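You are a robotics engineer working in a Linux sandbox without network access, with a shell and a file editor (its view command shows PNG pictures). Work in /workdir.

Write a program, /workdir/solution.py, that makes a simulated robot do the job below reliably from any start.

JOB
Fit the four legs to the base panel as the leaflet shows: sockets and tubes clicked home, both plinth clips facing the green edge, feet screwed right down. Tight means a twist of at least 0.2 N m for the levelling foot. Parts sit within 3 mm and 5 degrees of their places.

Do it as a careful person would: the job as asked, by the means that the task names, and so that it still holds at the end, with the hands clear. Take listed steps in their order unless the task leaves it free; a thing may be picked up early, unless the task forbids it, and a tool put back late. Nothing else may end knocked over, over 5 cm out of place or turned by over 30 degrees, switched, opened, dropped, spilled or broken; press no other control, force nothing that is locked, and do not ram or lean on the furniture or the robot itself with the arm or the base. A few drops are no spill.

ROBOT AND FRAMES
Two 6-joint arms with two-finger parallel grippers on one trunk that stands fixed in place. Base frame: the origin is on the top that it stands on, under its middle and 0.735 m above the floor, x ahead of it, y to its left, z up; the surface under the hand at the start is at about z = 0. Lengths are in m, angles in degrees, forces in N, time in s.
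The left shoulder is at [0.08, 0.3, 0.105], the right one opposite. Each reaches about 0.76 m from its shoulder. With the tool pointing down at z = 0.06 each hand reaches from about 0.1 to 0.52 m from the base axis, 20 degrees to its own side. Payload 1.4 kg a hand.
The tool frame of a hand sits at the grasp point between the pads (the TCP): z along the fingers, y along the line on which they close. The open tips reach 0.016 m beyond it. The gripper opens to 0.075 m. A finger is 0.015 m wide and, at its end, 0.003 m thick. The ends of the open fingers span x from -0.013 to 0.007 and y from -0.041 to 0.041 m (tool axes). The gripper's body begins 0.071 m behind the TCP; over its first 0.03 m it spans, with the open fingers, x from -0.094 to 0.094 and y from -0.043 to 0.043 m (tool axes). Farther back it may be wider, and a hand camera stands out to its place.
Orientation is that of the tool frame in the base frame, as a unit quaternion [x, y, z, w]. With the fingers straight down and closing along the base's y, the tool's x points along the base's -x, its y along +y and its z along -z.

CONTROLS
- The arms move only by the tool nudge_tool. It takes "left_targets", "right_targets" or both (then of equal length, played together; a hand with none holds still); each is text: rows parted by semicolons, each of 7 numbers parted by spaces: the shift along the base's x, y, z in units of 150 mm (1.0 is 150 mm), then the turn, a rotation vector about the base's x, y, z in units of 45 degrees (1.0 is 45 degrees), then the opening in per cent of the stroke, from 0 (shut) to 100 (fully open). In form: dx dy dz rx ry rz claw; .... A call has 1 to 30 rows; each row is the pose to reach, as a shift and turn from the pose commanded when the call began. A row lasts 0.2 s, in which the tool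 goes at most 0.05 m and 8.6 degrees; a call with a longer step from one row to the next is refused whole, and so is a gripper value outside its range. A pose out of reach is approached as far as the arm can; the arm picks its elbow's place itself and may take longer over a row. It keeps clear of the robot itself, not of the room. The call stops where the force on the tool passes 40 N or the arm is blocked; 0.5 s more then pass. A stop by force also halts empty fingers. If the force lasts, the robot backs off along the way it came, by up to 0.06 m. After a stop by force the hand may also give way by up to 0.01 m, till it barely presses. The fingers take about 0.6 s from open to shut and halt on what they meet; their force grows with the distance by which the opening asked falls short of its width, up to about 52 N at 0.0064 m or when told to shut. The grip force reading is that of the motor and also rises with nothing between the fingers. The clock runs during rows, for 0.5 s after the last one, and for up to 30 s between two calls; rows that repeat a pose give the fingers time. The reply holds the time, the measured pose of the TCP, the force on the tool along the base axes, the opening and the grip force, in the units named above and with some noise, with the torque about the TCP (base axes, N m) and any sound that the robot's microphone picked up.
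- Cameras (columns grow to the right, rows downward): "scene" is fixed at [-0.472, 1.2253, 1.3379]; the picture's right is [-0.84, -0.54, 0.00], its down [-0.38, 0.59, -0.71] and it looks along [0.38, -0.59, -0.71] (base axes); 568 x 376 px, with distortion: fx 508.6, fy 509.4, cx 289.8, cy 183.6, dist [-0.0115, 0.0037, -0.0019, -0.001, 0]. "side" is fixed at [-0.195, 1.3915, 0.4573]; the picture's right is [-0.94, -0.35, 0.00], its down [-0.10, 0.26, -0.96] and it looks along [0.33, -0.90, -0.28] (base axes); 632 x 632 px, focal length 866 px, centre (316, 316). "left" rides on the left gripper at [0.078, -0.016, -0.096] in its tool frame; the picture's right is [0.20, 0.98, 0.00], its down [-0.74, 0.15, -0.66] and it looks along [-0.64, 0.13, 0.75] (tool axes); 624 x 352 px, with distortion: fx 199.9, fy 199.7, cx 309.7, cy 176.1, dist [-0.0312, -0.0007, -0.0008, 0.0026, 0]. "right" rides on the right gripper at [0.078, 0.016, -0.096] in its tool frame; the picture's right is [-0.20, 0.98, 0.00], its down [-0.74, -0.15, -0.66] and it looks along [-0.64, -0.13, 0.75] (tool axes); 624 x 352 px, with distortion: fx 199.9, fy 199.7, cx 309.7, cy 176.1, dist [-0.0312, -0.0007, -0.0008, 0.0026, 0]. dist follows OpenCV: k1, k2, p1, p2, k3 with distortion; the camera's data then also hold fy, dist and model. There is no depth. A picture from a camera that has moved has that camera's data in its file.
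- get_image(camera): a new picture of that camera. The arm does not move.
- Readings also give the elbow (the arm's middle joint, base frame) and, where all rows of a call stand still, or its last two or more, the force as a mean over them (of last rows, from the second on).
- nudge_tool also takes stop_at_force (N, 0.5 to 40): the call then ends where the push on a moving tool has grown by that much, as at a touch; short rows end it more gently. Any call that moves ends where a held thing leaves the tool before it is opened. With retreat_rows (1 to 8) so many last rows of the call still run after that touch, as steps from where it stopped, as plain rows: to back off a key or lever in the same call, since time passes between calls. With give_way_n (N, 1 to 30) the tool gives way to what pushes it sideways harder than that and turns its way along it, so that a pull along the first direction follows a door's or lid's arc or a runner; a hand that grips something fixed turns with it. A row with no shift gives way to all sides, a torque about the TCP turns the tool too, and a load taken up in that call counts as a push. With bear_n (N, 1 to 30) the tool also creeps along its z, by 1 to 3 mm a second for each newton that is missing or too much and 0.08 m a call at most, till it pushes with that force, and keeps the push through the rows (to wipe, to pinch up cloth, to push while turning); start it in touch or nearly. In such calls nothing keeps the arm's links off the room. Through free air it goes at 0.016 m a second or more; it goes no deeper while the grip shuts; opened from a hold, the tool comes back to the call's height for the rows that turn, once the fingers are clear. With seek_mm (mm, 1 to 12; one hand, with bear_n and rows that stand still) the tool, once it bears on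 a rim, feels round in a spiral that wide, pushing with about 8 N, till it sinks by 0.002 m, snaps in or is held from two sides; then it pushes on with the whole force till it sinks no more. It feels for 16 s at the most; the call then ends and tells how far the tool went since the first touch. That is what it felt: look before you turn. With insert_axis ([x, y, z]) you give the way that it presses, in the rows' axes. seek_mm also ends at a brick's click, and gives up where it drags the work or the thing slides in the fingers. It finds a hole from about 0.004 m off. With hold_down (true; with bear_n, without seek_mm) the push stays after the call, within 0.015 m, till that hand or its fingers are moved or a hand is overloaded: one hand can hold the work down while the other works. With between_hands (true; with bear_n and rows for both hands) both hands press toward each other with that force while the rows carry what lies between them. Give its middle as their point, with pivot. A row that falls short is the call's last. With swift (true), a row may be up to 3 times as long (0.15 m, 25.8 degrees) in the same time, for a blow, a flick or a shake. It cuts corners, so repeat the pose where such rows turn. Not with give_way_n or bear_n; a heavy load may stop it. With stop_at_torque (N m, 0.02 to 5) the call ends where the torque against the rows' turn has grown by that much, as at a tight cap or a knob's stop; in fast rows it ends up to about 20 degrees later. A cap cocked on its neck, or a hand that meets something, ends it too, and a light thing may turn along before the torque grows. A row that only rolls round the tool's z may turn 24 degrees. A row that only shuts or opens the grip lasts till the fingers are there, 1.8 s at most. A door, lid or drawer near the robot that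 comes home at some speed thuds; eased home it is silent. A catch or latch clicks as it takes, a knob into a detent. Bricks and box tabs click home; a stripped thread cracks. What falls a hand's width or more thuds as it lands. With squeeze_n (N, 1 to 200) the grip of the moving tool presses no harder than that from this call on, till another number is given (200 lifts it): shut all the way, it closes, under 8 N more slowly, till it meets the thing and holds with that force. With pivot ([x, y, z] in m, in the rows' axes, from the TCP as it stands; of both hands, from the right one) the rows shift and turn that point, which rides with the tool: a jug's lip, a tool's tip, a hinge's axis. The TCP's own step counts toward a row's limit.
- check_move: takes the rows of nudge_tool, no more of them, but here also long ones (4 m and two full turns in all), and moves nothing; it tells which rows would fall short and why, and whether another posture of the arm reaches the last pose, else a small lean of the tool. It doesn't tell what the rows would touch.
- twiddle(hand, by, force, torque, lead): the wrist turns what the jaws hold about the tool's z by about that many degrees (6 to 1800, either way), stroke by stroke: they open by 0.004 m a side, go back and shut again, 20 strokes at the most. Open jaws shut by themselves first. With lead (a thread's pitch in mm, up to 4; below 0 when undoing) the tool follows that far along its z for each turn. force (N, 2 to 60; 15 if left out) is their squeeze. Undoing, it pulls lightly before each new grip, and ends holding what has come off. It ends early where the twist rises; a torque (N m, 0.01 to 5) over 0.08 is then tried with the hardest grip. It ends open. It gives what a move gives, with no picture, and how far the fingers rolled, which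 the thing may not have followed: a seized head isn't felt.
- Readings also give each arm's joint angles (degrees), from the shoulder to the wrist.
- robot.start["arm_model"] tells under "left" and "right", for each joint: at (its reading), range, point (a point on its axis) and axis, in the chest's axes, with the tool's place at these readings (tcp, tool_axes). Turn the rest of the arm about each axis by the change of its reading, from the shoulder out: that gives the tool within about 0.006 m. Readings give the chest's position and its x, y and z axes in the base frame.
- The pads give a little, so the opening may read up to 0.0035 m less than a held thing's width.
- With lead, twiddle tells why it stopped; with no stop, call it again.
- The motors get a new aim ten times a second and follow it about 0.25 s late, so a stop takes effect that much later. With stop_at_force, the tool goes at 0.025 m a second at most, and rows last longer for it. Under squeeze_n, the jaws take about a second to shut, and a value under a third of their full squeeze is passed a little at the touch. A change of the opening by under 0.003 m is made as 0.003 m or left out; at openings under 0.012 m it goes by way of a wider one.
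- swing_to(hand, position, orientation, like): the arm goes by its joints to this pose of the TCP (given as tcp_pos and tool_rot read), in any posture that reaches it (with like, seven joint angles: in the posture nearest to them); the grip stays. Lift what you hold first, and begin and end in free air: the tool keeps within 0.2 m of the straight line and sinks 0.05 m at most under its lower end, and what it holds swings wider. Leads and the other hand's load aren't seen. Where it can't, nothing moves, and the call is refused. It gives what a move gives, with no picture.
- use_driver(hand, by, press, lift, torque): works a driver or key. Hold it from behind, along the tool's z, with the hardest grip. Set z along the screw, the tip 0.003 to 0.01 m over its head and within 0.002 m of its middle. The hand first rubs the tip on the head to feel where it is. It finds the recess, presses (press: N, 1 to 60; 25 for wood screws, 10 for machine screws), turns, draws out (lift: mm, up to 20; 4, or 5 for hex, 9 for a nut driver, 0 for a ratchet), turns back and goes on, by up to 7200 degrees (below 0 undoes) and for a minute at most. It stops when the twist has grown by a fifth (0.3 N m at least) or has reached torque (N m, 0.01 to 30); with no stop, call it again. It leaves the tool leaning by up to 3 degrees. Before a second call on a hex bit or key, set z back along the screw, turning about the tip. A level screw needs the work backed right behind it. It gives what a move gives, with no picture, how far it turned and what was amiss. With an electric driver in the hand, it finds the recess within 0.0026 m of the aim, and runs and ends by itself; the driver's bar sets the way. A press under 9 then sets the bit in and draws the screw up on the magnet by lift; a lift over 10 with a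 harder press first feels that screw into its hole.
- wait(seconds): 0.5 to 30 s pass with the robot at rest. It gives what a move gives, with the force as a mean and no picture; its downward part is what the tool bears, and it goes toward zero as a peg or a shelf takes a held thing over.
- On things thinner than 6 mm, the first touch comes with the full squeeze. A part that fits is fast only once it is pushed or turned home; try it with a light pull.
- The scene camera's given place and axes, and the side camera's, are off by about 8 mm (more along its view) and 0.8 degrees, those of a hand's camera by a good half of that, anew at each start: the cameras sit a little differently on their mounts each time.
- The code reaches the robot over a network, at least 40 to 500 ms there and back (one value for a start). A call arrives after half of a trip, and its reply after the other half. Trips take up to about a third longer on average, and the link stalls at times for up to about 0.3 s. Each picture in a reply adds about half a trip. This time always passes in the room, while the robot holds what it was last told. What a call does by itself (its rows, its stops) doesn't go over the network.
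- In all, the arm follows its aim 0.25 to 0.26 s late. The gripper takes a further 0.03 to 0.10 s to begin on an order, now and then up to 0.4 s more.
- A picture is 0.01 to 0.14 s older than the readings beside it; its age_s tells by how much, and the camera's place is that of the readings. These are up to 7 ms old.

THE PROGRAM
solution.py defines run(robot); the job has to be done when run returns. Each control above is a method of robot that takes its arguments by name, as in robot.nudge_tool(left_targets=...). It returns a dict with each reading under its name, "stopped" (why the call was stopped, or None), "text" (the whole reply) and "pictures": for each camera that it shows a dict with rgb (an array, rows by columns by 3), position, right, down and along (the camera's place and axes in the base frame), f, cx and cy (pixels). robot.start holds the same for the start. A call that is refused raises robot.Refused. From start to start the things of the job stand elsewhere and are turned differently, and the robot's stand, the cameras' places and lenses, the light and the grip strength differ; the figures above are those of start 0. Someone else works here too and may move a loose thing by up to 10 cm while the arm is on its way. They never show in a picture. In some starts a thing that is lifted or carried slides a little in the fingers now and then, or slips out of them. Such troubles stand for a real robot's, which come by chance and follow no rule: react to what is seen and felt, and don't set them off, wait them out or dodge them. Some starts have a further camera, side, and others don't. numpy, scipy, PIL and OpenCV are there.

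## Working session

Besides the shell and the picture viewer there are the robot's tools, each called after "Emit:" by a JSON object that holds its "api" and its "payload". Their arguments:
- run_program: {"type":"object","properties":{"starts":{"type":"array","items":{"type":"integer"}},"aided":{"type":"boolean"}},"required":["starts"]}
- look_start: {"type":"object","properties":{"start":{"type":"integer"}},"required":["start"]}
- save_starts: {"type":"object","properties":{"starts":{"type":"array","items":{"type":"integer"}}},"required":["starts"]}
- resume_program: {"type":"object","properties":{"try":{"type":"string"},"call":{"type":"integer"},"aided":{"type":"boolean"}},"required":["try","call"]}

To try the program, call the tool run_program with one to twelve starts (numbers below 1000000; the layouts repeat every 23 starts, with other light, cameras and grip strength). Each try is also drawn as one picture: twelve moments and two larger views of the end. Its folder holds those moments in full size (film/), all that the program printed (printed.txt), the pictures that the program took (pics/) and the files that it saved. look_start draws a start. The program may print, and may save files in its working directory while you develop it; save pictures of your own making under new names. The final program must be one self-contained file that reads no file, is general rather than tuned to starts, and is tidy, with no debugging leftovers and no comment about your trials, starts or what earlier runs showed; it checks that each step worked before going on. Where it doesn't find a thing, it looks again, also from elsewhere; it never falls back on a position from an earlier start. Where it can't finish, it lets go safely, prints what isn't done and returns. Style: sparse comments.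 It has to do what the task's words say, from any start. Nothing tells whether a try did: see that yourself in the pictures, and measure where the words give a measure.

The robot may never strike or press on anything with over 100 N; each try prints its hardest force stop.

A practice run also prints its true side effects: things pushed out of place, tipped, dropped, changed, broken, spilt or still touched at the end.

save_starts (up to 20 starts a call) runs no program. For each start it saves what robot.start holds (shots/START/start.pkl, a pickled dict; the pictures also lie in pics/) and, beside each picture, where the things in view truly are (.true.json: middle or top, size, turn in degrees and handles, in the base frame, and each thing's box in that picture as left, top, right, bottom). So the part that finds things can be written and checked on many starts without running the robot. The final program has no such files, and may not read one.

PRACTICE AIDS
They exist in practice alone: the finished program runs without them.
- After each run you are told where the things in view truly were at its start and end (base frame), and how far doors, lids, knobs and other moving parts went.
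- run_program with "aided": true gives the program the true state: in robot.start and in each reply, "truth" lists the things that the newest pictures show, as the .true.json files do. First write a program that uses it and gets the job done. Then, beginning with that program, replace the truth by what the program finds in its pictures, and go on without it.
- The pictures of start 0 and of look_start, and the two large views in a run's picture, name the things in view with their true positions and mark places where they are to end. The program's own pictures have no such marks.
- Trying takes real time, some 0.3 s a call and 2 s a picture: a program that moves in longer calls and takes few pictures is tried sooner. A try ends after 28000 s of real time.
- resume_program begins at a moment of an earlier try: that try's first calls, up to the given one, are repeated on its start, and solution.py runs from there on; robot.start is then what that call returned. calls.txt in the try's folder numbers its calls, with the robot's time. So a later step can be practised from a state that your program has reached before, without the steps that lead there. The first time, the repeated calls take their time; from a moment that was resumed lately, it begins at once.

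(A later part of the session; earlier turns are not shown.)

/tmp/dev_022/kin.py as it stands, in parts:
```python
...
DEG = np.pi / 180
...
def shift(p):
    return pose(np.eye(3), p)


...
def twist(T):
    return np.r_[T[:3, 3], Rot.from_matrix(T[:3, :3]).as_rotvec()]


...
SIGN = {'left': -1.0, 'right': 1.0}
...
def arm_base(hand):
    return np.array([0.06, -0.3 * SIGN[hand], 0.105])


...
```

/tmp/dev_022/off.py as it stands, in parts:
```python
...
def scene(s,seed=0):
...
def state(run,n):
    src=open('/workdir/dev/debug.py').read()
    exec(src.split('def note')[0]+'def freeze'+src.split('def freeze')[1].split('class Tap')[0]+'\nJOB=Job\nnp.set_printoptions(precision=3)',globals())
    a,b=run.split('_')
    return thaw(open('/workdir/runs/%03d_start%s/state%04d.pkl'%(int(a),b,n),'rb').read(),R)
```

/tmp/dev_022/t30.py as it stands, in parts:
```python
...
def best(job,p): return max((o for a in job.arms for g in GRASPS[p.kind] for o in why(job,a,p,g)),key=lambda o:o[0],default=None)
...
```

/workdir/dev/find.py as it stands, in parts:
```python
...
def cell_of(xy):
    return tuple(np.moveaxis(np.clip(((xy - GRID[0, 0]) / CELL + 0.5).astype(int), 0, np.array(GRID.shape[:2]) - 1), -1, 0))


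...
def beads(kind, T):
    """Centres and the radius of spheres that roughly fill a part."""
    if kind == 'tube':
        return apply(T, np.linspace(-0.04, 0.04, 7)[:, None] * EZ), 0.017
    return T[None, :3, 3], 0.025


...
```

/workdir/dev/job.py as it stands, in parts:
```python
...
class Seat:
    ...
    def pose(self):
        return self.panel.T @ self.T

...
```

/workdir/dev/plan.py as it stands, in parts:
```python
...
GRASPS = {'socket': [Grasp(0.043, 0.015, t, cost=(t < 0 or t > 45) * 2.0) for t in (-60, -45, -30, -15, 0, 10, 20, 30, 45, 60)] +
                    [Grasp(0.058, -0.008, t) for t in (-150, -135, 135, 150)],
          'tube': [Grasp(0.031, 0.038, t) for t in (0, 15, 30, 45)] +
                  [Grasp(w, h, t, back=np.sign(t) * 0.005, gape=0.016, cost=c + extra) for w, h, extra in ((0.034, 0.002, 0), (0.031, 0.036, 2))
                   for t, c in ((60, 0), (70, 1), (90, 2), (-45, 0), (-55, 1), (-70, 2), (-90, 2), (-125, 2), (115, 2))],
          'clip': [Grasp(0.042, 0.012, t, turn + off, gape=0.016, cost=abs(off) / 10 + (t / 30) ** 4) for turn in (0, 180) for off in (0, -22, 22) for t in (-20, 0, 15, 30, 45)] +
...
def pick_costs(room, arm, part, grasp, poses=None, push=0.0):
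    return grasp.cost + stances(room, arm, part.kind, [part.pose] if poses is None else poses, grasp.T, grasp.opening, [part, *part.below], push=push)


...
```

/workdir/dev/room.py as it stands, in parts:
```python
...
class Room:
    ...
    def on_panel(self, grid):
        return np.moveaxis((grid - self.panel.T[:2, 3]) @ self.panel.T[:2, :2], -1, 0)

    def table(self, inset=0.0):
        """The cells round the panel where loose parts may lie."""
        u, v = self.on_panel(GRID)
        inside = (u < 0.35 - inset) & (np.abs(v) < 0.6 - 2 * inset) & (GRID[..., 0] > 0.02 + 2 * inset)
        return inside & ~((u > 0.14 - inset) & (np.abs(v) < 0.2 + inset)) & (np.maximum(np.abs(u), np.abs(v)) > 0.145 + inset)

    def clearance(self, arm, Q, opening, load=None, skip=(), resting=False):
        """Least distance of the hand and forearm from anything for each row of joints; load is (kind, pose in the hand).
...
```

```bash
cd /workdir/dev; cat kin.py vis.py
```

```text
import re

import cv2
import numpy as np
from scipy.optimize import linear_sum_assignment
from scipy.spatial.transform import Rotation as Rot

DEG = np.pi / 180
EX, EY, EZ = np.eye(3)


# Geometry

def spin(axis, a):
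    R = np.zeros(np.shape(a) + (3, 3))
    i, j = (axis + 1) % 3, (axis + 2) % 3
    R[..., axis, axis] = 1
    R[..., i, i] = R[..., j, j] = np.cos(a)
    R[..., j, i], R[..., i, j] = np.sin(a), -np.sin(a)
    return R


def rx(a):
    return spin(0, a)


def ry(a):
    return spin(1, a)


def rz(a):
    return spin(2, a)


def pose(R, p=(0, 0, 0)):
    T = np.zeros(np.broadcast_shapes(np.shape(R)[:-2], np.shape(p)[:-1]) + (4, 4))
    T[..., :3, :3], T[..., :3, 3], T[..., 3, 3] = R, p, 1
    return T


def shift(p):
    return pose(np.eye(3), p)


def inv(T):
    return np.linalg.inv(T)


def apply(T, P):
    if T.ndim == 2:
        return P @ T[:3, :3].T + T[:3, 3]
    return P @ np.swapaxes(T[..., :3, :3], -1, -2) + T[..., None, :3, 3]


def unit(v):
    return v / np.maximum(np.linalg.norm(v, axis=-1, keepdims=True), 1e-12)


def nudge(d):
    """The pose for a small shift d[:3] and turn d[3:]."""
    return pose(cv2.Rodrigues(np.array(d[3:], float))[0], d[:3])


def twist(T):
    return np.r_[T[:3, 3], Rot.from_matrix(T[:3, :3]).as_rotvec()]


def adjoint(T):
    x, y, z = T[:3, 3]
    A = np.zeros((6, 6))
    A[:3, :3] = A[3:, 3:] = T[:3, :3]
    A[:3, 3:] = np.array([[0, -z, y], [z, 0, -x], [-y, x, 0]]) @ T[:3, :3]
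    return A


def ring(n):
    a = (np.arange(n) + 0.5) * 2 * np.pi / n
    return np.stack([np.cos(a), np.sin(a), np.zeros(n)], 1)


def wrap(a):
    return (a + np.pi) % (2 * np.pi) - np.pi


# Arm kinematics: yaw, shoulder, elbow, wrist pitch, wrist side, roll

UPPER, FORE, FORE_SET, WRIST = 0.264, 0.25224, 13.76 * DEG, 0.074
TCP_IN_WRIST = np.array([0.044, 0.0, 0.1663])
SIGN = {'left': -1.0, 'right': 1.0}
LOW = np.array([-145, -88, 24, -88, -88, -118]) * DEG
HIGH = np.array([145, 118, 175, 88, 88, 118]) * DEG


def arm_base(hand):
    return np.array([0.06, -0.3 * SIGN[hand], 0.105])


def chain(hand, q):
    """Tool pose, and a point and the axis of each joint."""
    q0, q1, q2, q3, q4, q5 = np.moveaxis(q, -1, 0)
    R1 = rz(q0)
    s = arm_base(hand) + 0.02 * R1[..., 0]
    e = s + UPPER * (R1 @ ry(q1))[..., 2]
    w = e + FORE * (R1 @ ry(q1 + q2 - FORE_SET))[..., 2]
    R4 = R1 @ ry(q1 + q2 + q3)
    c = w + WRIST * R4[..., 2]
    R = R4 @ rx(q4) @ rz(q5)
    y = R1[..., 1]
    return (pose(R, c + R @ TCP_IN_WRIST), np.stack([0 * s + arm_base(hand), s, e, w, c, c], -2),
            np.stack([R1[..., 2], y, y, y, R4[..., 0], R[..., 2]], -2))


def fk(hand, q):
    return chain(hand, q)[0]


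def ik(hand, T):
    """Joint angles for tool poses; NaN where out of reach."""
    R = T[..., :3, :3]
    c = T[..., :3, 3] - R @ TCP_IN_WRIST - arm_base(hand)
    q0 = np.arctan2(c[..., 1], c[..., 0])
    M = rz(-q0) @ R
    pitch = np.arctan2(M[..., 0, 2], M[..., 2, 2]) % (2 * np.pi)
    r = np.hypot(c[..., 0], c[..., 1]) - 0.02 - WRIST * np.sin(pitch)
    z = c[..., 2] - WRIST * np.cos(pitch)
    k = (r * r + z * z - UPPER ** 2 - FORE ** 2) / (2 * UPPER * FORE)
    bend = np.arccos(np.where(np.abs(k) <= 1, k, np.nan))
    q1 = np.arctan2(r, z) - np.arctan2(FORE * np.sin(bend), UPPER + FORE * np.cos(bend))
    q2 = bend + FORE_SET
    return np.stack([q0, q1, q2, pitch - q1 - q2, -np.arcsin(np.clip(M[..., 1, 2], -1, 1)), np.arctan2(M[..., 1, 0], M[..., 1, 1])], -1)


def margin(q):
    return np.nan_to_num(np.minimum(q - LOW, HIGH - q).min(-1), nan=-1.0)


def point_jacobian(hand, q, p):
    """How the point p of the hand shifts, and how the hand turns, with each joint."""
    _, at, axes = chain(hand, q)
    return np.r_[np.cross(axes, p - at).T, axes.T]


def read_joints(hand, a):
    s = SIGN[hand]
    return np.array([s * a[0], a[1], a[3], a[4], s * (a[5] - 90), s * a[6]]) * DEG


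def tool_rot(azimuth, tilt):
    """Fingers down, leaning by tilt so that they point toward azimuth; the camera is behind them."""
    return rz(azimuth) @ ry(np.pi - tilt)


def weight_torque(T, at, axes):
    spots = [(1.2, at[..., 1:3, :].mean(-2), 2), (0.9, at[..., 2:4, :].mean(-2), 3), (0.45, at[..., 3:5, :].mean(-2), 4),
             (0.35, at[..., 4, :], 5), (0.6, (T @ [-0.035, 0, -0.11, 1])[..., :3], 6)]
    torque = np.zeros(at.shape[:-1])
    for mass, p, n in spots:
        arm = p[..., None, :] - at
        torque[..., :n] += 9.81 * mass * (axes[..., 1] * arm[..., 0] - axes[..., 0] * arm[..., 1])[..., :n]
    return torque


def camera_mount(hand):
    s = SIGN[hand]
    along, right = unit(np.array([-0.6423, -0.133 * s, 0.7549])), np.array([-0.2028 * s, 0.9792, 0])
    right = unit(right - along * (along @ right))
    return pose(np.array([right, np.cross(along, right), along]).T, [0.0788, 0.0156 * s, -0.0961])


FINGER = [(0.016, -0.010, 0.005, 0.003), (0.008, -0.016, 0.006, 0.0045), (0.0, -0.023, 0.006, 0.006), (-0.012, -0.032, 0.006, 0.009),
          (-0.024, -0.043, 0.007, 0.015), (-0.036, -0.055, 0.007, 0.02), (-0.046, -0.09, 0.007, 0.024), (-0.06, -0.094, 0.007, 0.028)]


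def finger_points(opening, side):
    """Points on one finger; FINGER lists slices as (z, x from, x to, thickness)."""
    return np.array([[x, side * (opening / 2 + y), z] for z, x0, x1, thick in FINGER
                     for x in np.linspace(x0, x1, 2 + int((x1 - x0) / 0.02)) for y in (0, thick)])


def rail_points(opening):
    w = max(0.045, opening / 2 + 0.028)
    return np.array([[x, y, z] for x in (-0.094, -0.06, -0.025, 0.008) for y in np.linspace(-w, w, 5) for z in (-0.056, -0.08)])


def hand_balls(hand, opening):
    """Balls (x, y, z, radius) in the tool frame that stand for the hand."""
    s = SIGN[hand]
    skin = np.vstack([finger_points(opening, -1), finger_points(opening, 1), rail_points(opening)])
    return np.vstack([np.c_[skin, np.zeros(len(skin))], [[-0.044, 0, z, 0.031] for z in (-0.1, -0.13, -0.16)],
                      [[-0.078, 0, -0.092, 0.024], [0.084, 0.018 * s, -0.107, 0.02], [0.05, 0.012 * s, -0.11, 0.008], [0.02, 0.008 * s, -0.113, 0.008]]])


# Shapes and pictures

class Shape:
    """A union of upright cylinders (r, z0, z1) and boxes (low, high)."""
    bias, contrast, bore, dark = 0.15, 0.15, 0.0, True

    def __init__(self, cylinders=(), boxes=()):
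        self.cylinders, self.boxes = cylinders, [np.array(b, float) for b in boxes]

    def depth(self, eye, D, grow=0.0):
        """Where the rays eye + t D enter the shape; inf if they miss it."""
        best = np.full(len(D), np.inf)
        D = np.where(np.abs(D) < 1e-9, 1e-9, D)
        a, b = D[:, 0] ** 2 + D[:, 1] ** 2, D[:, 0] * eye[0] + D[:, 1] * eye[1]
        for r, z0, z1 in self.cylinders:
            disc = b * b - a * (eye[0] ** 2 + eye[1] ** 2 - (r + grow) ** 2)
            root = np.sqrt(np.maximum(disc, 0))
            ta, tb = (z0 - grow - eye[2]) / D[:, 2], (z1 + grow - eye[2]) / D[:, 2]
            near, far = np.maximum((-b - root) / a, np.minimum(ta, tb)), np.minimum((root - b) / a, np.maximum(ta, tb))
            if self.bore:
                root = np.sqrt(np.maximum(b * b - a * (eye[0] ** 2 + eye[1] ** 2 - (self.bore - grow) ** 2), 0))
                near = np.where(np.abs(a * near + b) < root, (root - b) / a, near)
            best = np.where((disc > 0) & (near < far) & (far > 0), np.minimum(best, near), best)
        for lo, hi in self.boxes:
            ta, tb = (lo - grow - eye) / D, (hi + grow - eye) / D
            near, far = np.minimum(ta, tb).max(1), np.maximum(ta, tb).min(1)
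            best = np.where((near < far) & (far > 0), np.minimum(best, near), best)
        return best

    def distance(self, P):
        """Signed distance of points to the shape."""
        r = np.hypot(P[..., 0], P[..., 1])
        sides = [np.stack([r - radius, np.maximum(z0 - P[..., 2], P[..., 2] - z1)], -1) for radius, z0, z1 in self.cylinders]
        sides += [np.maximum(lo - P, P - hi) for lo, hi in self.boxes]
        return np.min([np.linalg.norm(np.maximum(d, 0), axis=-1) + np.minimum(d.max(-1), 0) for d in sides], 0)

    def edges(self, eye, step):
        """Outline points, their tangents and the direction to the brighter side, which is zero where it may be either."""
        P, T, N = [], [], []
        d = np.hypot(eye[0], eye[1])
        for r, z0, z1 in self.cylinders:
            c = ring(int(np.clip(2 * np.pi * r / step, 10, 90)))
            facing = c @ eye > r
            for z, up in ((z0, -1), (z1, 1)):
                k = c[facing != (up * (eye[2] - z) > 0)]
                P.append(r * k + z * EZ), T.append(np.cross(EZ, k)), N.append(k + up * EZ)
            if d > r:
                n = max(1, int((z1 - z0) / step))
                zs = z0 + (z1 - z0) * (np.arange(n) + 0.5) / n
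                for s in (-1, 1):
                    k = rz(np.arctan2(eye[1], eye[0]) + s * np.arccos(r / d))[:, 0]
                    P.append(r * k + zs[:, None] * EZ), T.append(np.tile(EZ, (n, 1))), N.append(np.tile(k, (n, 1)))
        P, T, N = np.vstack(P), np.vstack(T), np.vstack(N)
        side = unit(np.cross(T, P - eye))
        side *= np.sign((side * N).sum(1))[:, None]
        free = np.isinf(self.depth(eye, P + 0.0002 * side - eye)) & np.isinf(self.depth(eye, P + 0.6 * step * side - eye))
        return P[free], T[free], side[free]


def stroke(a, b, n, bright):
    a, b = np.array(a, float), np.array(b, float)
    s = (np.arange(n)[:, None] + 0.5) / n
    return a + (b - a) * s, np.tile(unit(b - a), (n, 1)), np.tile(bright, (n, 1))


class Shot:
    def __init__(self, pic):
        self.rgb = pic['rgb']
        self.f, self.c = np.array([pic['f'], pic.get('fy', pic['f'])]), np.array([pic['cx'], pic['cy']])
        self.dist = np.array(pic.get('dist', np.zeros(5)), float)
        self.gray = self.rgb.astype(np.float32).mean(2)
        self.gray /= np.percentile(self.gray, 80)
        self.h, self.w = self.gray.shape
        self.hidden = np.zeros((self.h, self.w), np.uint8)
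        self.slopes = {}

    def project(self, Q):
        xy = Q[..., :2] / np.maximum(Q[..., 2:], 1e-3)
        x, y = xy[..., 0], xy[..., 1]
        k1, k2, p1, p2, k3 = self.dist
        r2 = np.minimum(x * x + y * y, 5.0)
        k = 1 + r2 * (k1 + r2 * (k2 + r2 * k3))
        return np.stack([x * k + 2 * p1 * x * y + p2 * (r2 + 2 * x * x), y * k + p1 * (r2 + 2 * y * y) + 2 * p2 * x * y], -1) * self.f + self.c

    def rays(self, uv):
        uv = np.asarray(uv, float).reshape(-1, 2)
        Q = np.c_[(uv - self.c) / self.f, np.ones(len(uv))]
        for _ in range(8):
            Q[:, :2] += (uv - self.project(Q)) / self.f
        return Q

    def sees(self, Q, border=3):
        uv = self.project(Q)
        ok = (Q[:, 2] > 0.02) & (uv >= border).all(1) & (uv[:, 0] < self.w - 1 - border) & (uv[:, 1] < self.h - 1 - border)
        i = np.where(ok[:, None], uv + 0.5, 0).astype(int)
        return ok & (self.hidden[i[:, 1], i[:, 0]] == 0)

    def hide(self, Q, pixels):
        """Mask the convex hull of points in the camera's frame."""
        hull = [cv2.convexHull(self.project(Q[Q[:, 2] > 0.01]).astype(np.int32))]
        cv2.fillPoly(self.hidden, hull, 1)
        cv2.polylines(self.hidden, hull, True, 1, 2 * pixels)

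    def slope(self, sigma):
        """Gradient of the root of the brightness, about 1 across an edge of full contrast."""
        if sigma not in self.slopes:
            g = cv2.GaussianBlur(np.sqrt(self.gray), (0, 0), sigma)
            gy, gx = np.gradient(g)
            self.slopes[sigma] = np.dstack([gx, gy]) * np.float32(2.5 * np.hypot(sigma, 0.8)) * (self.hidden == 0)[..., None]
        return self.slopes[sigma]


class Edges:
    """Edge points in the camera's frame, with how a small motion of them in that frame shows in the picture."""

    def __init__(self, shot, Q, T, N):
        self.shot, self.Q = shot, Q
        self.uv = shot.project(Q)
        A = np.stack([(shot.project(Q + 1e-6 * e) - self.uv) / 1e-6 for e in np.eye(3)], 2)
        t = unit(np.einsum('nij,nj->ni', A, T))
        n = np.stack([-t[:, 1], t[:, 0]], 1)
        self.n, self.either = np.where(np.einsum('ni,nij,nj->n', n, A, N)[:, None] < 0, -n, n), ~N.any(1)
        self.flow = np.concatenate([A, np.cross(Q[:, None, :], A)], 2)
        self.J = np.einsum('ni,nij->nj', self.n, self.flow)

    def group(self, L, most, contrast):
        few = slice(None, None, 1 + len(self.Q) // most)
        return self.shot, self.uv[few], self.n[few] / contrast, self.either[few], self.flow[few] @ L

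    def find(self, reach, least=0.02):
        """Offset along the normal to the best rise in brightness, and its height."""
        s = np.arange(-reach - 1.5, reach + 1.6, 0.5)
        t = np.stack([-self.n[:, 1], self.n[:, 0]], 1)
        line = self.uv[:, None, :] + s[None, :, None] * self.n[:, None, :]
        v = sum(cv2.remap(self.shot.gray, (line + k * t[:, None, :]).astype(np.float32), None, cv2.INTER_LINEAR, borderMode=cv2.BORDER_REPLICATE) for k in (-0.8, 0, 0.8)) / 3
        g = v[:, 4:] + v[:, 3:-1] - v[:, 1:-3] - v[:, :-4]
        s, g = s[2:-2], np.where(self.either[:, None], np.abs(g), g)
        peak = (g[:, 1:-1] >= g[:, 2:]) & (g[:, 1:-1] > g[:, :-2])
        k = (np.sqrt(np.maximum(g[:, 1:-1], 0)) * peak * np.exp(-0.5 * (s[1:-1] / reach) ** 2)).argmax(1) + 1
        i = np.arange(len(k))
        a, b, c = g[i, k - 1], g[i, k], g[i, k + 1]
        off = s[k] + 0.25 * np.clip((a - c) / np.minimum(a - 2 * b + c, -1e-9), -1, 1)
        return off, np.where(peak[i, k - 1] & (b > 2 * least), b / 2, 0)


def outline(shot, shape, X, others=(), pixels=2.5):
    """Edges of the shape at pose X in the camera's frame that the others leave clear."""
    eye = inv(X)[:3, 3]
    P, T, N = shape.edges(eye, pixels * np.linalg.norm(eye) / shot.f[0])
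    Q = apply(X, P)
    ok = shot.sees(Q)
    for other, Y in others:
        if ok.any():
            Z = inv(Y)
            depth = other.depth(Z[:3, 3], Q[ok] @ Z[:3, :3].T, 2.0 * np.linalg.norm(Z[:3, 3]) / shot.f[0])
            ok[ok] = np.isinf(depth) if other.dark == shape.dark else depth > 1
    return Edges(shot, Q[ok], T[ok] @ X[:3, :3].T, N[ok] @ X[:3, :3].T)


def search(groups, rng, count=1500):
    """The standard-normal x for which edges lie best on the pictures'; a group is (shot, uv, normals, either, shift per x)."""
    k = groups[0][-1].shape[2]
    reach = np.mean([np.sqrt((flow ** 2).sum((1, 2)).mean()) for *_, flow in groups])
    total = sum(len(group[1]) for group in groups)
    mean, root = np.zeros(k), np.eye(k)
    for sigma in [s for s in (5, 3.5, 2.5, 1.7, 1.2, 1.2) if s < max(reach / 2, 1.3)]:
        x = (mean + rng.standard_normal((count, k)) @ root.T).astype(np.float32)
        x[0] = mean
        score = -0.002 * (x * x).sum(1)
        for shot, uv, n, either, flow in groups:
            p = uv.astype(np.float32) + (x @ flow.reshape(-1, k).T.astype(np.float32)).reshape(count, -1, 2)
            g = cv2.remap(shot.slope(sigma), p, None, cv2.INTER_LINEAR) * n.astype(np.float32)
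            g = np.tanh(g[..., 0] + g[..., 1])
            score += np.where(either, 1.3 * np.abs(g) - 0.3, g).sum(1) / total
        top = x[np.argsort(-score)[:max(8, count // 40)]]
        mean = top[:4].mean(0)
        root = 1.2 * np.linalg.cholesky((top - mean).T @ (top - mean) / len(top) + 1e-4 * np.eye(k))
    return mean, score.max()
```

```bash
cd /workdir/dev; cat debug.py build.py drop.py off.py t30.py ed.py v.py
```

```text
import pickle, traceback
np.set_printoptions(linewidth=250, suppress=True, precision=3)
MM = np.array([1e3, 1e3, 1e3, 57.3, 57.3, 57.3])
DBG = dict(time=0.0, calls=0, pic=0, truth=[])
TRUE_NAME = {'socket': 'leg socket', 'tube': 'leg tube', 'foot': 'levelling foot', 'clip': 'plinth clip'}


def fmt(a):
    if isinstance(a, (float, np.floating)):
        return '%.4g' % a
    if isinstance(a, np.ndarray):
        big = np.nanmax(np.abs(np.where(np.isfinite(a), a, 0)), initial=0) > 1.0001
        return str(np.round(a, 1 if big else 3).tolist()).replace(',', '').replace('1000.0', '-').replace('inf', '-')
    return str(a)


def note(tag, *args):
    if tag == 'fits':
        shot, fits = args
        im = cv2.resize(shot.rgb, None, fx=1.5, fy=1.5, interpolation=cv2.INTER_CUBIC)
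        edge = cv2.morphologyEx(cv2.resize(shot.hidden, im.shape[1::-1], interpolation=cv2.INTER_NEAREST), cv2.MORPH_GRADIENT, np.ones((2, 2))) > 0
        im[edge] = (70, 70, 160)
        for f in fits.values():
            if f.count:
                for u, g in zip(f.edges.uv, f.good):
                    cv2.circle(im, tuple(np.round(((u + 0.5) * 1.5 - 0.5) * 16).astype(int).tolist()), 10, ((0, 255, 0) if f.sound else (255, 255, 0)) if g else (255, 0, 0), -1, cv2.LINE_AA, 4)
        DBG['pic'] += 1
        cv2.imwrite('v%03d.jpg' % DBG['pic'], im[:, :, ::-1], [cv2.IMWRITE_JPEG_QUALITY, 88])
        args = ['v%03d' % DBG['pic']] + ['%s%d/%.2f/%.1f%s' % (t.kind[0], f.count, f.quality, f.surprise, '' if f.sound else '!') for t, f in fits.items() if f.count]
    if tag == 'checkpoint':
        with open('state%04d.pkl' % DBG['calls'], 'wb') as f:
            f.write(freeze(args[0]))
        args = []
    if tag == 'truth':
        arm, part = args
        near = [t for t in DBG['truth'] if t['name'] == TRUE_NAME[part.kind]]
        near.sort(key=lambda t: np.linalg.norm(np.array(t['centre']) - part.pose[:3, 3]))
        args = [part.pose[:3, 3]] + [(t['centre'], t['yaw'], t['tilt']) for t in near[:1]]
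    with open('notes.txt', 'a') as f:
        f.write('%.0f #%d %s %s\n' % (DBG['time'], DBG['calls'], tag, ' '.join(fmt(a) for a in args)))


def freeze(job):
    import io, pickle, zlib
    named = {id(v): k for k, v in globals().items() if isinstance(v, type) and v.__module__ == Cell.__module__}
    named[id(type(job))] = 'JOB'
    named.update({id(v): 'SHAPES[%r]' % k for k, v in SHAPES.items()})

    class P(pickle.Pickler):
        def persistent_id(self, o):
            return 'ROBOT' if o is job.arms[0].robot else named.get(id(o))

        def reducer_override(self, o):
            if isinstance(o, Shot):
                return object.__new__, (Shot,), {k: v for k, v in vars(o).items() if k not in ('rgb', 'gray', 'slopes')}
            return (object.__new__, (type(o),), vars(o)) if id(type(o)) in named else NotImplemented
    out = io.BytesIO()
    P(out).dump((job, dict(DBG)))
    return zlib.compress(out.getvalue())


def thaw(blob, robot):
    import io, pickle, zlib

    class U(pickle.Unpickler):
        def persistent_load(self, name):
            return robot if name == 'ROBOT' else eval(name)
    job, dbg = U(io.BytesIO(zlib.decompress(blob))).load()
    DBG.update(dbg)
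    return job


class Tap:
    def __init__(self, robot):
        self.robot, self.start = robot, robot.start
        self.Refused = robot.Refused

    def __getattr__(self, name):
        def call(**kw):
            r = getattr(self.robot, name)(**kw)
            DBG['calls'] += 1
            with open('replies.pkl', 'ab') as f:
                pickle.dump((DBG['calls'], name, kw, {k: ({c: {a: b for a, b in p.items() if a != 'rgb'} for c, p in v.items()} if k == 'pictures' else v) for k, v in r.items() if k != 'truth' or name == 'get_image'}), f)
            DBG['time'] = r.get('time', DBG['time'])
            DBG['truth'] = r.get('truth') or DBG['truth']
            odd = [t for t in r['text'].split('\n') if not t.startswith(('left', 'right', 'time', 'chest', 'truth', 'stops so')) and name != 'get_image']
            if odd:
                note('said', odd)
            return r
        return call


_run, JOB = run, Job


def run(robot):
    try:
        if 'STATE' in globals():
            import base64
            tap = Tap(robot)
            job = thaw(base64.b64decode(STATE), tap)
            globals()['Job'] = lambda robot: job
            _run(tap)
        else:
            _run(Tap(robot))
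    except Exception:
        note('crash', traceback.format_exc())
        print(traceback.format_exc()[-400:])
    note('end')
import sys,re
mods='kin vis shapes world find arm room cell plan job'.split()
s=''.join(open('/workdir/dev/%s.py'%m).read() for m in mods)
if 'final' in sys.argv:
    s=''.join(l for l in s.splitlines(True) if not l.strip().startswith('note('))
else:
    s+=open('/workdir/dev/debug.py').read()
    for a in sys.argv[1:]:
        if a.endswith('.pkl'):
            import base64;s+='\nSTATE=%r\n'%base64.b64encode(open(a,'rb').read());continue
        s+='\n'+(open(a).read() if a.endswith('.py') else a)+'\n'
compile(s,'solution.py','exec')
open('/workdir/solution.py','w').write(s)
print(len(s.splitlines()),'lines')

DROP = dict(rng=None, rows=None, p={'socket': 0.5, 'tube': 0.25, 'clip': 0.6, 'foot': 0.5}, count=0)
_play, _fetch, _work = Arm.play, Job.fetch, Job.work


def play(self, aims, openings=None, **options):
    if self.held and DROP['rows'] is not None:
        k = DROP['rows']
        DROP['rows'] -= len(aims)
        if DROP['rows'] < 0:
            DROP['rows'], part, self.held = None, self.held, None
            aims = (list(aims) + [aims[-1]] * 2)[:k + 3]
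            _play(self, aims, [0.0] * k + [min(STROKE, self.width + 0.014)] * 3, **options)
            self.held = part
            at = part.pose
            self.wait(2.5)
            known = [p.pose[:3, 3] for p in DROP['job'].parts if p is not part and p.kind == part.kind]
            truth = self.robot.get_image(camera='scene').get('truth', [])
            new = [(t['centre'], t['yaw'], t['tilt']) for t in truth if t['name'] == TRUE_NAME[part.kind] and all(np.linalg.norm(p - t['centre']) > 0.025 for p in known)]
            note('DROP', part.kind, 'low' * self.low, at[:3, 3], at[:3, 2], '->', new)
            self.held = None
            if not self.low:
                _play(self, [self.aim] * 2, [0.0] * 2)
            else:
                _play(self, [self.aim] * 2, [0.0] * 2, squeeze_n=20)
                self.squeeze = 200
            self.held = part
            raise Halted('dropped on purpose')
    return _play(self, aims, openings, **options)


def fetch(self, seats):
    DROP['job'], DROP['rows'] = self, None
    if DROP['rng'] is None:
        DROP['rng'] = np.random.default_rng(int(abs(self.panel.T[0, 3]) * 1e7))
    seat = seats[0]
    if not getattr(seat, 'dropped', 0) and DROP['rng'].random() < DROP['p'][seat.kind]:
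        DROP['rows'] = int(DROP['rng'].integers(3, 44))
    seat.dropped = 1
    return _fetch(self, seats)


def work(self):
    if not self.seats:
        self.persist(self.survey, lambda: self.floor == 0, 6)
        self.seats = [Seat(self.panel, kind, hole) for kind, holes in HOLES.items() for hole in holes]
    dead = set()
    for seat in self.seats:
        if not seat.done and seat.hole not in dead:
            note('checkpoint', self)
            for arm in self.arms:
                arm.heard = ''
            self.seat, seat.below = seat, [s.part for s in self.seats if s.hole == seat.hole and s.done]
            try:
                self.persist(self.advance, lambda: seat.done or DROP.get('lost', 0) > 1, 20)
            except Halted as why:
                note('FAILED', seat, why)
            if not seat.done and seat.kind != 'clip':
                dead.add(seat.hole)
            DROP['lost'] = 0


_search = Job.search


def searching(self, kind):
    if DROP.get('searched' + kind, 0) < 2:
        _search(self, kind)
    if self.missing(kind):
        note('NOTFOUND', kind)
        DROP['searched' + kind] = DROP.get('searched' + kind, 0) + 1
        if DROP['searched' + kind] >= 2:
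            COUNT[kind] -= 1
            DROP['searched' + kind] = 0


def screw(self, seat):
    seat.done = True


Arm.play, Job.fetch, Job.work, Job.search, Job.screw = play, fetch, work, searching, screw
import sys,json,glob,time,pickle
for f in 'kin vis shapes world find arm room cell plan job'.split(): exec(compile(open('/workdir/dev/%s.py'%f).read(),'/workdir/dev/%s.py'%f,'exec'))
np.set_printoptions(linewidth=220,suppress=True,precision=2)
def note(*a): pass
KIND={'leg socket':'socket','leg tube':'tube','levelling foot':'foot','plinth clip':'clip'}
PANEL={**{s:(.365,.065) for s in (3,7,9,13,17,18,22)},14:(.365,-.035),2:(.315,.115)}
def things(s):
    T=[]
    for f in sorted(glob.glob(f'/workdir/shots/{s}/pics/*.true.json')):
        for t in json.load(open(f))['things']:
            if t['name'] in KIND and not any(u['name']==t['name'] and u['centre']==t['centre'] for u in T): T.append(t)
    return T
class R: start=pickle.load(open('/workdir/shots/0/start.pkl','rb'))
def scene(s,seed=0):
    job=Job(R);rng=np.random.default_rng(seed);job.floor=0
    job.panel=Thing('panel',shift([*PANEL.get(s,(.365,.165)),.018]));job.belief.join(job.panel,spread(.001,.001,.1,.1))
    for t in things(s):
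        k=KIND[t['name']];c=np.array(t['centre']);yaw=t['yaw']*DEG
        if k=='socket': yaw=rng.uniform(0,6.3) if seed or s not in (0,8,10) else {0:-167,8:160,10:177}[s]*DEG
        Rm=rz(yaw)@ry(t['tilt']*DEG)
        if k=='clip': Rm=rz(yaw-np.pi/2);c=c-0.007*Rm[:,0]
        job.add(k,pose(Rm,c))
    for a in job.arms: a.q=mirrored(a,PARKED)
    return job
def state(run,n):
    src=open('/workdir/dev/debug.py').read()
    exec(src.split('def note')[0]+'def freeze'+src.split('def freeze')[1].split('class Tap')[0]+'\nJOB=Job\nnp.set_printoptions(precision=3)',globals())
    a,b=run.split('_')
    return thaw(open('/workdir/runs/%03d_start%s/state%04d.pkl'%(int(a),b,n),'rb').read(),R)
from off import *
def why(job,arm,part,g):
    tool=part.pose@TURNS[:1 if part.kind=='clip' else None]@g.T
    ok=(np.abs(tool[:,2,1])<.55)&(tool[:,2,2]<-.25)
    out=[]
    for T in tool[ok]:
        Q=arm.readings_for(np.array([T,raised(T,.03),backed(T,.055)]));m=margin(Q).min()/DEG
        if m>-20:
            Q2=np.nan_to_num(Q)
            out.append((min(m-3,(job.clearance(arm,Q2,g.opening,skip=[part],resting=True).min()-.002)*1000),m,job.clearance(arm,Q2,g.opening,skip=[part],resting=True).min()*1000,elbow_room(arm.hand,Q2).min()*1000,g.tilt,arm.hand,Q[0]/DEG))
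    return out
def best(job,p): return max((o for a in job.arms for g in GRASPS[p.kind] for o in why(job,a,p,g)),key=lambda o:o[0],default=None)
if __name__=='__main__':
  for s in (8,10,22,0):
    job=scene(s)
    p=min((p for p in job.parts if p.kind=='socket'),key=lambda p:min(np.linalg.norm(p.T[:2,3]-arm_base(h)[:2]) for h in SIGN))
    print(s,p.T[:3,3].round(3),[t['yaw'] for t in things(s) if t['name']=='leg socket' and t['tilt']>10])
    for a in range(0,360,45):
        p.T=pose(rz(a*DEG)@ry(27.5*DEG),p.T[:3,3]);o=best(job,p);print('  ',a,'%.0f m%.0f c%.0f e%.0f'%o[:4],*o[4:6],o[6].round())
  for s,k,xy in ((4,'clip',(.6,.43)),(14,'clip',(.606,-.29)),(1,'foot',(.6,.4))):
    job=scene(s);p=min((p for p in job.parts if p.kind==k),key=lambda p:np.linalg.norm(p.T[:2,3]-xy));o=best(job,p);print(s,k,p.T[:3,3].round(3),twist(p.T)[5]/DEG,'%.0f m%.0f c%.0f e%.0f'%o[:4],*o[4:6],o[6].round())
def sub(f,a,b,n=1):
    s=open('/workdir/dev/'+f).read();assert s.count(a)>=1,(f,a);open('/workdir/dev/'+f,'w').write(s.replace(a,b) if n==0 else s.replace(a,b,n))
import sys,cv2,numpy as np
from sheet import sheet
# v.py run:n[,n..] ... [c=cols] [s=scale] [crop]
cols,scale,crop,g=2,0.75,False,0.75
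ims,labs=[],[]
for a in sys.argv[1:]:
    if a.startswith('c='): cols=int(a[2:])
    elif a.startswith('s='): scale=float(a[2:])
    elif a=='crop': crop=True
    else:
        r,ns=a.split(':');a,b=r.split('_');r='%03d_start%s'%(int(a),b)
        for n in ns.split(','):
            im=cv2.imread('/workdir/runs/%s/v%03d.jpg'%(r,int(n)))[:,:,::-1];ims.append(im);labs.append('%s:%s'%(b,n))
if crop: ims=[im[40:460,240:700] for im in ims]
sheet(ims,cols,scale=scale,labels=labs,gamma=g)
```

```bash
cd /workdir/dev; export OMP_NUM_THREADS=1 OPENBLAS_NUM_THREADS=1; cat > t40.py <<'E'
from t30 import *
job=state('23_16',1534)
print(job.panel.T[:3,3], twist(job.panel.T)[5]/DEG)
for p in job.parts: print(p.kind,p.parent is None,p.pose[:3,3],p.pose[:3,2])
p=[p for p in job.parts if p.kind=='foot' and p.parent is None][0]
for xy in ((.666,.583),(.64,.56),(.62,.54),(.6,.5),(.68,.45),(.7,.4),(.72,.3)):
    p.T=shift([*xy,.021])
    o=best(job,p)
    print(xy,np.linalg.norm(np.array(xy)-arm_base('left')[:2]),o and ('%.0f m%.0f c%.0f e%.0f'%o[:4],*o[4:6],o[6].round()), min(pick_costs(job,a,p,g).min() for a in job.arms for g in GRASPS['foot']))
E
python3 t40.py; grep -n -E "shove|found|gone|TROUBLE|DROP|FAILED|NOTFOUND" ../runs/023_start16/notes.txt | tail -60 | cut -c1-200
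```

```text
[0.357 0.163 0.018] -0.37512343527916653
socket False [0.446 0.077 0.028] [ 0.002 -0.009  1.   ]
socket False [0.266 0.078 0.028] [ 0.    -0.004  1.   ]
tube False [0.447 0.077 0.076] [-0.002 -0.002  1.   ]
socket False [0.267 0.248 0.029] [-0.011 -0.004  1.   ]
tube False [0.447 0.247 0.077] [-0.    -0.006  1.   ]
tube False [0.266 0.078 0.076] [-0.004  0.001  1.   ]
foot False [0.266 0.078 0.132] [-0.001  0.009  1.   ]
foot True [0.594 0.538 0.021] [0.003 0.    1.   ]
clip False [0.267 0.078 0.056] [-0.005  0.009  1.   ]
socket False [0.447 0.247 0.029] [-0.01   0.002  1.   ]
tube False [0.267 0.249 0.076] [-0.01  -0.013  1.   ]
foot False [0.267 0.249 0.134] [0.002 0.006 1.   ]
foot False [0.446 0.077 0.132] [-0.002  0.007  1.   ]
(0.666, 0.583) 0.668823594081429 None 1000.0
(0.64, 0.56) 0.6356099432828283 ('20 m25 c22 e256', 50, 'left', array([26., 55., 55., 20., 11., 11.])) 0.3287419346112158
(0.62, 0.54) 0.6092618484691127 ('20 m28 c22 e255', 50, 'left', array([29., 53., 57., 25., 27., 27.])) 0.22443144141827998
(0.6, 0.5) 0.5758472019555188 ('34 m37 c41 e250', 40, 'left', array([20., 46., 67., 26., -1., -0.])) 0.22128800993638179
(0.68, 0.45) 0.6378871373526825 ('13 m16 c16 e260', 50, 'left', array([18., 59., 47., 26., 19., 18.])) 0.3398496712072165
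(0.7, 0.4) 0.6477653896280657 ('-6 m10 c-4 e262', 50, 'left', array([12., 61., 43., 27., 15., 14.])) 1000.0
(0.72, 0.3) 0.6599999999999999 ('-51 m-0 c-49 e260', 50, 'left', array([ 2., 65., 37., 28.,  8.,  7.])) 1000.0
413:536 #442 TROUBLE dropped on purpose
563:776 #622 DROP tube low [0.267 0.076 0.095] [0.002 0.0 1.0] -> [([0.264, 0.071, 0.095], 60.0, 16)]
564:778 #623 TROUBLE dropped on purpose
643:894 #717 found socket 0.687 [0.45 0.079 0.04] [0.452 -0.094 0.887]
680:963 #768 found foot 0.7915 [0.592 0.536 0.021] [0.0 0.0 1.0]
681:963 #768 found tube 0.6868 [0.258 0.059 0.072] [0.0 -0.0 -1.0]
695:963 #768 NOTFOUND tube
756:1040 #831 TROUBLE the left arm was refused: row 1 steps farther than a row can; nothing moved
856:1172 #951 found tube 0.8892 [0.058 -0.026 0.017] [0.143 -0.99 0.0]
936:1301 #1037 DROP clip  [0.352 0.032 0.164] [-0.05 -0.048 0.998] -> [([0.451, -0.022, 0.027], -128.0, 0)]
937:1303 #1038 TROUBLE dropped on purpose
967:1382 #1085 found socket 0.6756 [0.479 0.236 0.04] [0.382 0.26 0.887]
968:1382 #1085 found tube 0.5998 [0.474 0.072 0.035] [-0.999 0.036 0.0]
1005:1458 #1136 found foot 0.8032 [0.621 -0.152 0.021] [0.0 0.0 1.0]
1019:1458 #1136 NOTFOUND clip
1089:1576 #1224 found tube 0.981 [0.227 0.279 0.035] [-0.774 0.633 0.0]
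1090:1576 #1224 found socket 0.9681 [0.44 0.246 0.046] [0.0 0.0 1.0]
1091:1576 #1224 found socket 0.902 [0.626 -0.153 0.022] [-0.029 -0.461 0.887]
1129:1661 #1281 found socket 0.9056 [0.455 0.077 0.04] [0.445 -0.123 0.887]
1130:1661 #1281 found socket 0.782 [0.108 0.468 0.022] [-0.088 -0.453 0.887]
1131:1661 #1281 found socket 0.655 [0.004 0.005 0.022] [0.456 0.07 0.887]
1132:1661 #1281 found socket 0.6139 [0.594 0.538 0.022] [0.005 0.462 0.887]
1147:1661 #1281 NOTFOUND clip
1148:1661 #1281 TROUBLE no clip was found
1149:1668 #1283 TROUBLE no clip was found
1150:1670 #1285 TROUBLE no clip was found
1151:1672 #1287 TROUBLE no clip was found
1152:1674 #1289 TROUBLE no clip was found
1153:1676 #1291 TROUBLE no clip was found
1154:1678 #1293 TROUBLE no clip was found
1155:1681 #1295 TROUBLE no clip was found
1156:1683 #1297 TROUBLE no clip was found
1157:1685 #1299 TROUBLE no clip was found
1158:1687 #1301 FAILED the front left clip gave up on the front left clip
1215:1763 #1364 DROP foot  [0.401 -0.089 0.101] [0.135 -0.055 0.989] -> [([0.348, -0.191, 0.026], 29.0, 74)]
1216:1764 #1365 TROUBLE dropped on purpose
1226:1791 #1383 found foot 0.9684 [0.338 -0.193 0.025] [0.724 -0.638 0.264]
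1288:1867 #1448 DROP foot  [0.53 -0.049 0.264] [-0.181 -0.096 0.979] -> [([0.621, -0.12, 0.026], -179.0, 74)]
1289:1869 #1449 TROUBLE dropped on purpose
1300:1903 #1467 found foot 0.9607 [0.611 -0.124 0.025] [-0.933 0.246 0.264]
1358:2003 #1537 TROUBLE the foot has moved
1365:2018 #1551 found socket 0.6171 [0.669 0.585 0.022] [-0.322 0.331 0.887]
1377:2035 #1566 found foot 0.599 [0.666 0.583 0.021] [0.0 0.0 1.0]
1383:2035 #1566 shove 4.869 left [0.687 0.548 0.017] [0.645 0.59 0.017]
1395:2074 #1588 found socket 0.6395 [0.656 0.626 0.022] [-0.438 0.147 0.887]
1407:2091 #1603 found foot 0.7843 [0.652 0.621 0.021] [0.0 0.0 1.0]
1413:2091 #1603 shove 27.45 left [0.674 0.583 0.03] [0.632 0.625 0.03]
1424:2122 #1621 found foot 0.8065 [0.633 0.657 0.021] [0.0 0.0 1.0]
1429:2122 #1621 TROUBLE no foot can be reached
1431:2129 #1623 TROUBLE no foot can be reached
1433:2135 #1625 TROUBLE no foot can be reached
1435:2140 #1627 TROUBLE no foot can be reached
1437:2145 #1629 shove 29.33 left [0.666 0.638 0.021] [0.609 0.654 0.021]
1450:2172 #1650 found foot 0.8244 [0.61 0.684 0.021] [0.0 0.0 1.0]
1455:2172 #1650 shove 7.683 left [0.589 0.719 0.032] [0.604 0.662 0.032]
1468:2207 #1672 found foot 0.8356 [0.636 0.654 0.021] [0.0 0.0 1.0]
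1473:2207 #1672 TROUBLE no foot can be reached
1475:2214 #1674 TROUBLE no foot can be reached
1477:2219 #1676 TROUBLE no foot can be reached
1478:2225 #1678 FAILED the back left foot gave up on the back left foot
```

```bash
cd /workdir/dev; export OMP_NUM_THREADS=1 OPENBLAS_NUM_THREADS=1; cat > t41.py <<'E'
from off import *
rng=np.random.default_rng(0);tot=0;bad=[]
for s in range(23):
    job=scene(s);tab=job.table()
    for p in job.parts:
        T0=p.T
        for k in range(3):
            a=rng.uniform(0,6.3);d=rng.uniform(.05,.1)
            T=shift([d*np.cos(a),d*np.sin(a),0])@T0
            c,r=beads(p.kind,T)
            u,v=job.on_panel(c[:,:2])
            if not tab[cell_of(c[:,:2])].all() or (np.maximum(abs(u),abs(v))<.16+r).any() or any(clearance(p.kind,T,o.kind,o.T)<0.005 for o in job.parts if o is not p): continue
            p.T=T;tot+=1
            cost=min(pick_costs(job,a,p,g).min() for a in job.arms for g in GRASPS[p.kind])
            if cost>20:
                bad.append(cost);print(s,p.kind,T[:3,3].round(3),'r %.3f'%min(np.linalg.norm(T[:2,3]-arm_base(h)[:2]) for h in SIGN),'u,v',u.mean().round(2),v.mean().round(2),'cost %.0f'%cost,flush=True)
        p.T=T0
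print(tot,len(bad),sum(b>=1000 for b in bad))
E
time python3 t41.py; grep -h -B3 -A12 "has moved" ../runs/02[0-3]_*/notes.txt | grep -E "reach|found|moved" | cut -c1-150 | head -60
```

```text
1 clip [ 0.66 -0.2   0.01] r 0.606 u,v 0.29 -0.36 cost 1000
1 socket [0.09 0.34 0.02] r 0.054 u,v -0.27 0.18 cost 1000
1 foot [0.56 0.37 0.02] r 0.509 u,v 0.2 0.2 cost 1000
1 foot [0.71 0.46 0.02] r 0.666 u,v 0.34 0.3 cost 1000
3 socket [0.1  0.25 0.02] r 0.062 u,v -0.27 0.18 cost 1000
3 socket [0.1  0.22 0.02] r 0.087 u,v -0.27 0.16 cost 34
3 foot [0.6  0.3  0.02] r 0.536 u,v 0.23 0.24 cost 1000
3 tube [ 0.16 -0.33  0.02] r 0.104 u,v -0.21 -0.39 cost 33
3 foot [0.67 0.31 0.02] r 0.607 u,v 0.3 0.24 cost 1000
3 foot [0.66 0.32 0.02] r 0.596 u,v 0.29 0.25 cost 1000
3 foot [ 0.59 -0.14  0.02] r 0.555 u,v 0.23 -0.2 cost 1000
4 socket [ 0.05 -0.02  0.02] r 0.282 u,v -0.31 -0.18 cost 36
4 socket [0.04 0.03 0.02] r 0.270 u,v -0.33 -0.13 cost 1000
4 tube [ 0.14 -0.24  0.02] r 0.096 u,v -0.23 -0.41 cost 1000
5 clip [ 0.63 -0.07  0.01] r 0.617 u,v 0.27 -0.24 cost 1000
6 clip [ 0.55 -0.06  0.01] r 0.549 u,v 0.19 -0.22 cost 1000
6 socket [0.07 0.36 0.02] r 0.061 u,v -0.3 0.2 cost 1000
6 socket [0.09 0.33 0.02] r 0.043 u,v -0.27 0.16 cost 1000
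7 foot [ 0.57 -0.15  0.02] r 0.533 u,v 0.21 -0.21 cost 1000
7 foot [0.06 0.39 0.02] r 0.093 u,v -0.31 0.33 cost 1000
7 foot [0.16 0.34 0.02] r 0.105 u,v -0.21 0.27 cost 1000
8 socket [0.12 0.3  0.02] r 0.059 u,v -0.25 0.13 cost 1000
9 tube [ 0.13 -0.24  0.02] r 0.091 u,v -0.24 -0.31 cost 34
9 tube [0.38 0.44 0.02] r 0.349 u,v 0.01 0.37 cost 34
10 socket [0.14 0.32 0.02] r 0.087 u,v -0.22 0.16 cost 39
10 socket [0.17 0.35 0.02] r 0.119 u,v -0.2 0.19 cost 1000
10 socket [0.09 0.34 0.02] r 0.053 u,v -0.27 0.18 cost 1000
11 foot [ 0.65 -0.07  0.02] r 0.633 u,v 0.28 -0.23 cost 1000
11 foot [0.13 0.39 0.02] r 0.117 u,v -0.23 0.23 cost 32
12 clip [ 0.66 -0.07  0.01] r 0.641 u,v 0.29 -0.24 cost 1000
12 clip [ 0.61 -0.07  0.01] r 0.592 u,v 0.24 -0.24 cost 1000
12 foot [0.7  0.49 0.02] r 0.674 u,v 0.34 0.33 cost 1000
12 tube [ 0.06 -0.18  0.02] r 0.119 u,v -0.31 -0.35 cost 34
12 tube [0.33 0.53 0.02] r 0.351 u,v -0.04 0.36 cost 32
13 clip [ 0.59 -0.18  0.01] r 0.543 u,v 0.22 -0.25 cost 1000
13 foot [0.08 0.38 0.02] r 0.085 u,v -0.29 0.32 cost 1000
13 tube [ 0.17 -0.26  0.02] r 0.116 u,v -0.19 -0.33 cost 33
14 clip [0.63 0.22 0.01] r 0.573 u,v 0.26 0.25 cost 1000
14 foot [0.13 0.29 0.02] r 0.075 u,v -0.23 0.32 cost 1000
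15 socket [0.13 0.3  0.03] r 0.066 u,v -0.24 0.13 cost 1000
15 tube [ 0.13 -0.19  0.02] r 0.126 u,v -0.24 -0.36 cost 34
15 tube [ 0.07 -0.19  0.02] r 0.115 u,v -0.29 -0.35 cost 1000
15 foot [0.7  0.59 0.02] r 0.702 u,v 0.33 0.42 cost 1000
15 foot [0.69 0.6  0.02] r 0.698 u,v 0.33 0.43 cost 1000
15 foot [0.69 0.62 0.02] r 0.706 u,v 0.33 0.45 cost 1000
16 socket [0.12 0.39 0.03] r 0.108 u,v -0.25 0.23 cost 37
16 foot [0.14 0.38 0.02] r 0.113 u,v -0.22 0.21 cost 33
16 tube [ 0.07 -0.21  0.02] r 0.091 u,v -0.29 -0.37 cost 1000
16 foot [0.65 0.61 0.02] r 0.672 u,v 0.29 0.45 cost 1000
17 clip [ 0.66 -0.2   0.01] r 0.603 u,v 0.29 -0.27 cost 1000
17 socket [0.12 0.27 0.02] r 0.069 u,v -0.24 0.2 cost 1000
17 tube [0.12 0.39 0.02] r 0.112 u,v -0.24 0.33 cost 1000
17 tube [ 0.12 -0.31  0.02] r 0.059 u,v -0.25 -0.38 cost 1000
17 foot [0.66 0.32 0.02] r 0.602 u,v 0.3 0.25 cost 1000
18 foot [0.6  0.3  0.02] r 0.538 u,v 0.23 0.23 cost 1000
19 socket [0.11 0.34 0.03] r 0.067 u,v -0.25 0.18 cost 1000
19 tube [0.51 0.42 0.02] r 0.471 u,v 0.15 0.26 cost 33
20 socket [0.1  0.34 0.02] r 0.061 u,v -0.26 0.18 cost 1000
21 clip [ 0.7  -0.11  0.01] r 0.668 u,v 0.34 -0.28 cost 1000
22 socket [0.09 0.28 0.02] r 0.030 u,v -0.28 0.22 cost 1000
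22 socket [ 0.05 -0.01  0.02] r 0.295 u,v -0.31 -0.07 cost 35
22 tube [ 0.11 -0.21  0.02] r 0.107 u,v -0.25 -0.27 cost 1000
22 socket [ 0.53 -0.15  0.02] r 0.490 u,v 0.16 -0.21 cost 32
691 63 47
829 #558 TROUBLE the clip has moved
842 #568 found clip 0.8093 [0.449 0.443 0.009] [0.0 0.0 1.0]
842 #568 reach left clip [0.45 0.442 0.009] tilt 30
874 #671 reach left tube [0.198 0.413 0.017] tilt -55
882 #676 TROUBLE the tube has moved
899 #689 found tube 0.9668 [0.208 0.333 0.017] [0.159 -0.987 0.0]
899 #689 reach right tube [0.264 -0.309 0.017] tilt 90
194 #120 reach left socket [0.338 0.353 0.022] tilt 20
202 #124 TROUBLE the socket has moved
220 #138 found socket 0.8993 [0.339 0.351 0.022] [0.461 0.02 0.887]
220 #138 reach left socket [0.095 0.656 0.022] tilt 10
841 #544 TROUBLE the clip has moved
864 #558 found clip 0.7438 [0.416 0.406 0.009] [0.0 0.0 1.0]
864 #558 reach left clip [0.416 0.405 0.009] tilt 15
534 #331 TROUBLE the tube has moved
551 #344 found tube 0.9375 [0.179 -0.055 0.017] [0.245 -0.97 0.0]
551 #344 reach right tube [0.179 -0.055 0.017] tilt -45
339 #246 reach left tube [0.293 0.603 0.017] tilt -45
348 #251 TROUBLE the tube has moved
365 #265 found tube 0.951 [0.272 0.535 0.017] [-0.754 -0.656 0.0]
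365 #265 reach left tube [0.272 0.534 0.017] tilt -55
1557 #921 TROUBLE the foot has moved
1570 #930 found foot 0.943 [0.449 -0.295 0.021] [0.0 0.0 1.0]
1570 #930 reach right foot [0.449 -0.295 0.021] tilt 30
99 #63 reach left socket [0.084 0.062 0.022] tilt 30
118 #68 TROUBLE the socket has moved
130 #78 found socket 0.9456 [0.14 -0.036 0.022] [0.267 -0.376 0.887]
130 #78 found tube 0.6478 [0.219 0.092 0.017] [0.06 -0.998 0.0]
130 #78 reach left socket [0.28 -0.133 0.022] tilt 20
925 #701 reach left tube [0.488 0.315 0.054] tilt -125
938 #705 TROUBLE the tube has moved
1064 #787 TROUBLE the tube has moved
1076 #797 found socket 0.8085 [0.484 0.342 0.022] [0.0 0.0 1.0]
1076 #797 found socket 0.6987 [0.459 0.189 0.04] [0.0 0.0 1.0]
2349 #1684 reach right foot [0.246 -0.17 0.029] tilt 50
2358 #1688 TROUBLE the foot has moved
2372 #1698 found foot 0.9598 [0.26 -0.171 0.025] [-0.625 0.734 0.264]
2372 #1698 reach left foot [0.259 -0.17 0.025] tilt -30
1445 #997 TROUBLE the foot has moved
1470 #1012 found foot 0.952 [0.27 -0.239 0.025] [-0.773 -0.577 0.264]
1525 #1044 TROUBLE the foot has moved
1536 #1054 found foot 0.977 [0.376 0.051 0.043] [0.096 0.96 0.264]
1536 #1054 reach left foot [0.376 0.051 0.043] tilt -30
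1995 #1534 reach left foot [0.594 0.538 0.021] tilt 40
2003 #1537 TROUBLE the foot has moved
2018 #1551 found socket 0.6171 [0.669 0.585 0.022] [-0.322 0.331 0.887]
183 #106 TROUBLE the socket has moved
203 #117 found socket 0.9786 [0.357 -0.137 0.022] [0.0 0.0 1.0]
203 #117 reach right socket [0.118 -0.152 0.022] tilt 20
363 #228 TROUBLE the socket has moved
378 #241 found socket 0.976 [0.358 -0.137 0.028] [0.0 0.0 1.0]
378 #241 reach left socket [0.358 -0.137 0.028] tilt 45
739 #554 reach right tube [0.227 -0.249 0.017] tilt 70
743 #557 TROUBLE the tube has moved
753 #566 found tube 0.9508 [0.207 -0.23 0.017] [0.707 -0.707 0.0]
753 #566 reach right tube [0.383 -0.288 0.017] tilt -45
1643 #1250 reach right tube [0.2 -0.036 0.017] tilt 115
1665 #1256 TROUBLE the tube has moved
1697 #1273 found socket 0.9803 [0.281 -0.023 0.04] [0.351 -0.3 0.887]
1697 #1273 found tube 0.5943 [0.202 -0.034 0.017] [-0.22 0.975 0.0]
real	1m43.695s
user	1m43.224s
sys	0m0.117s
```

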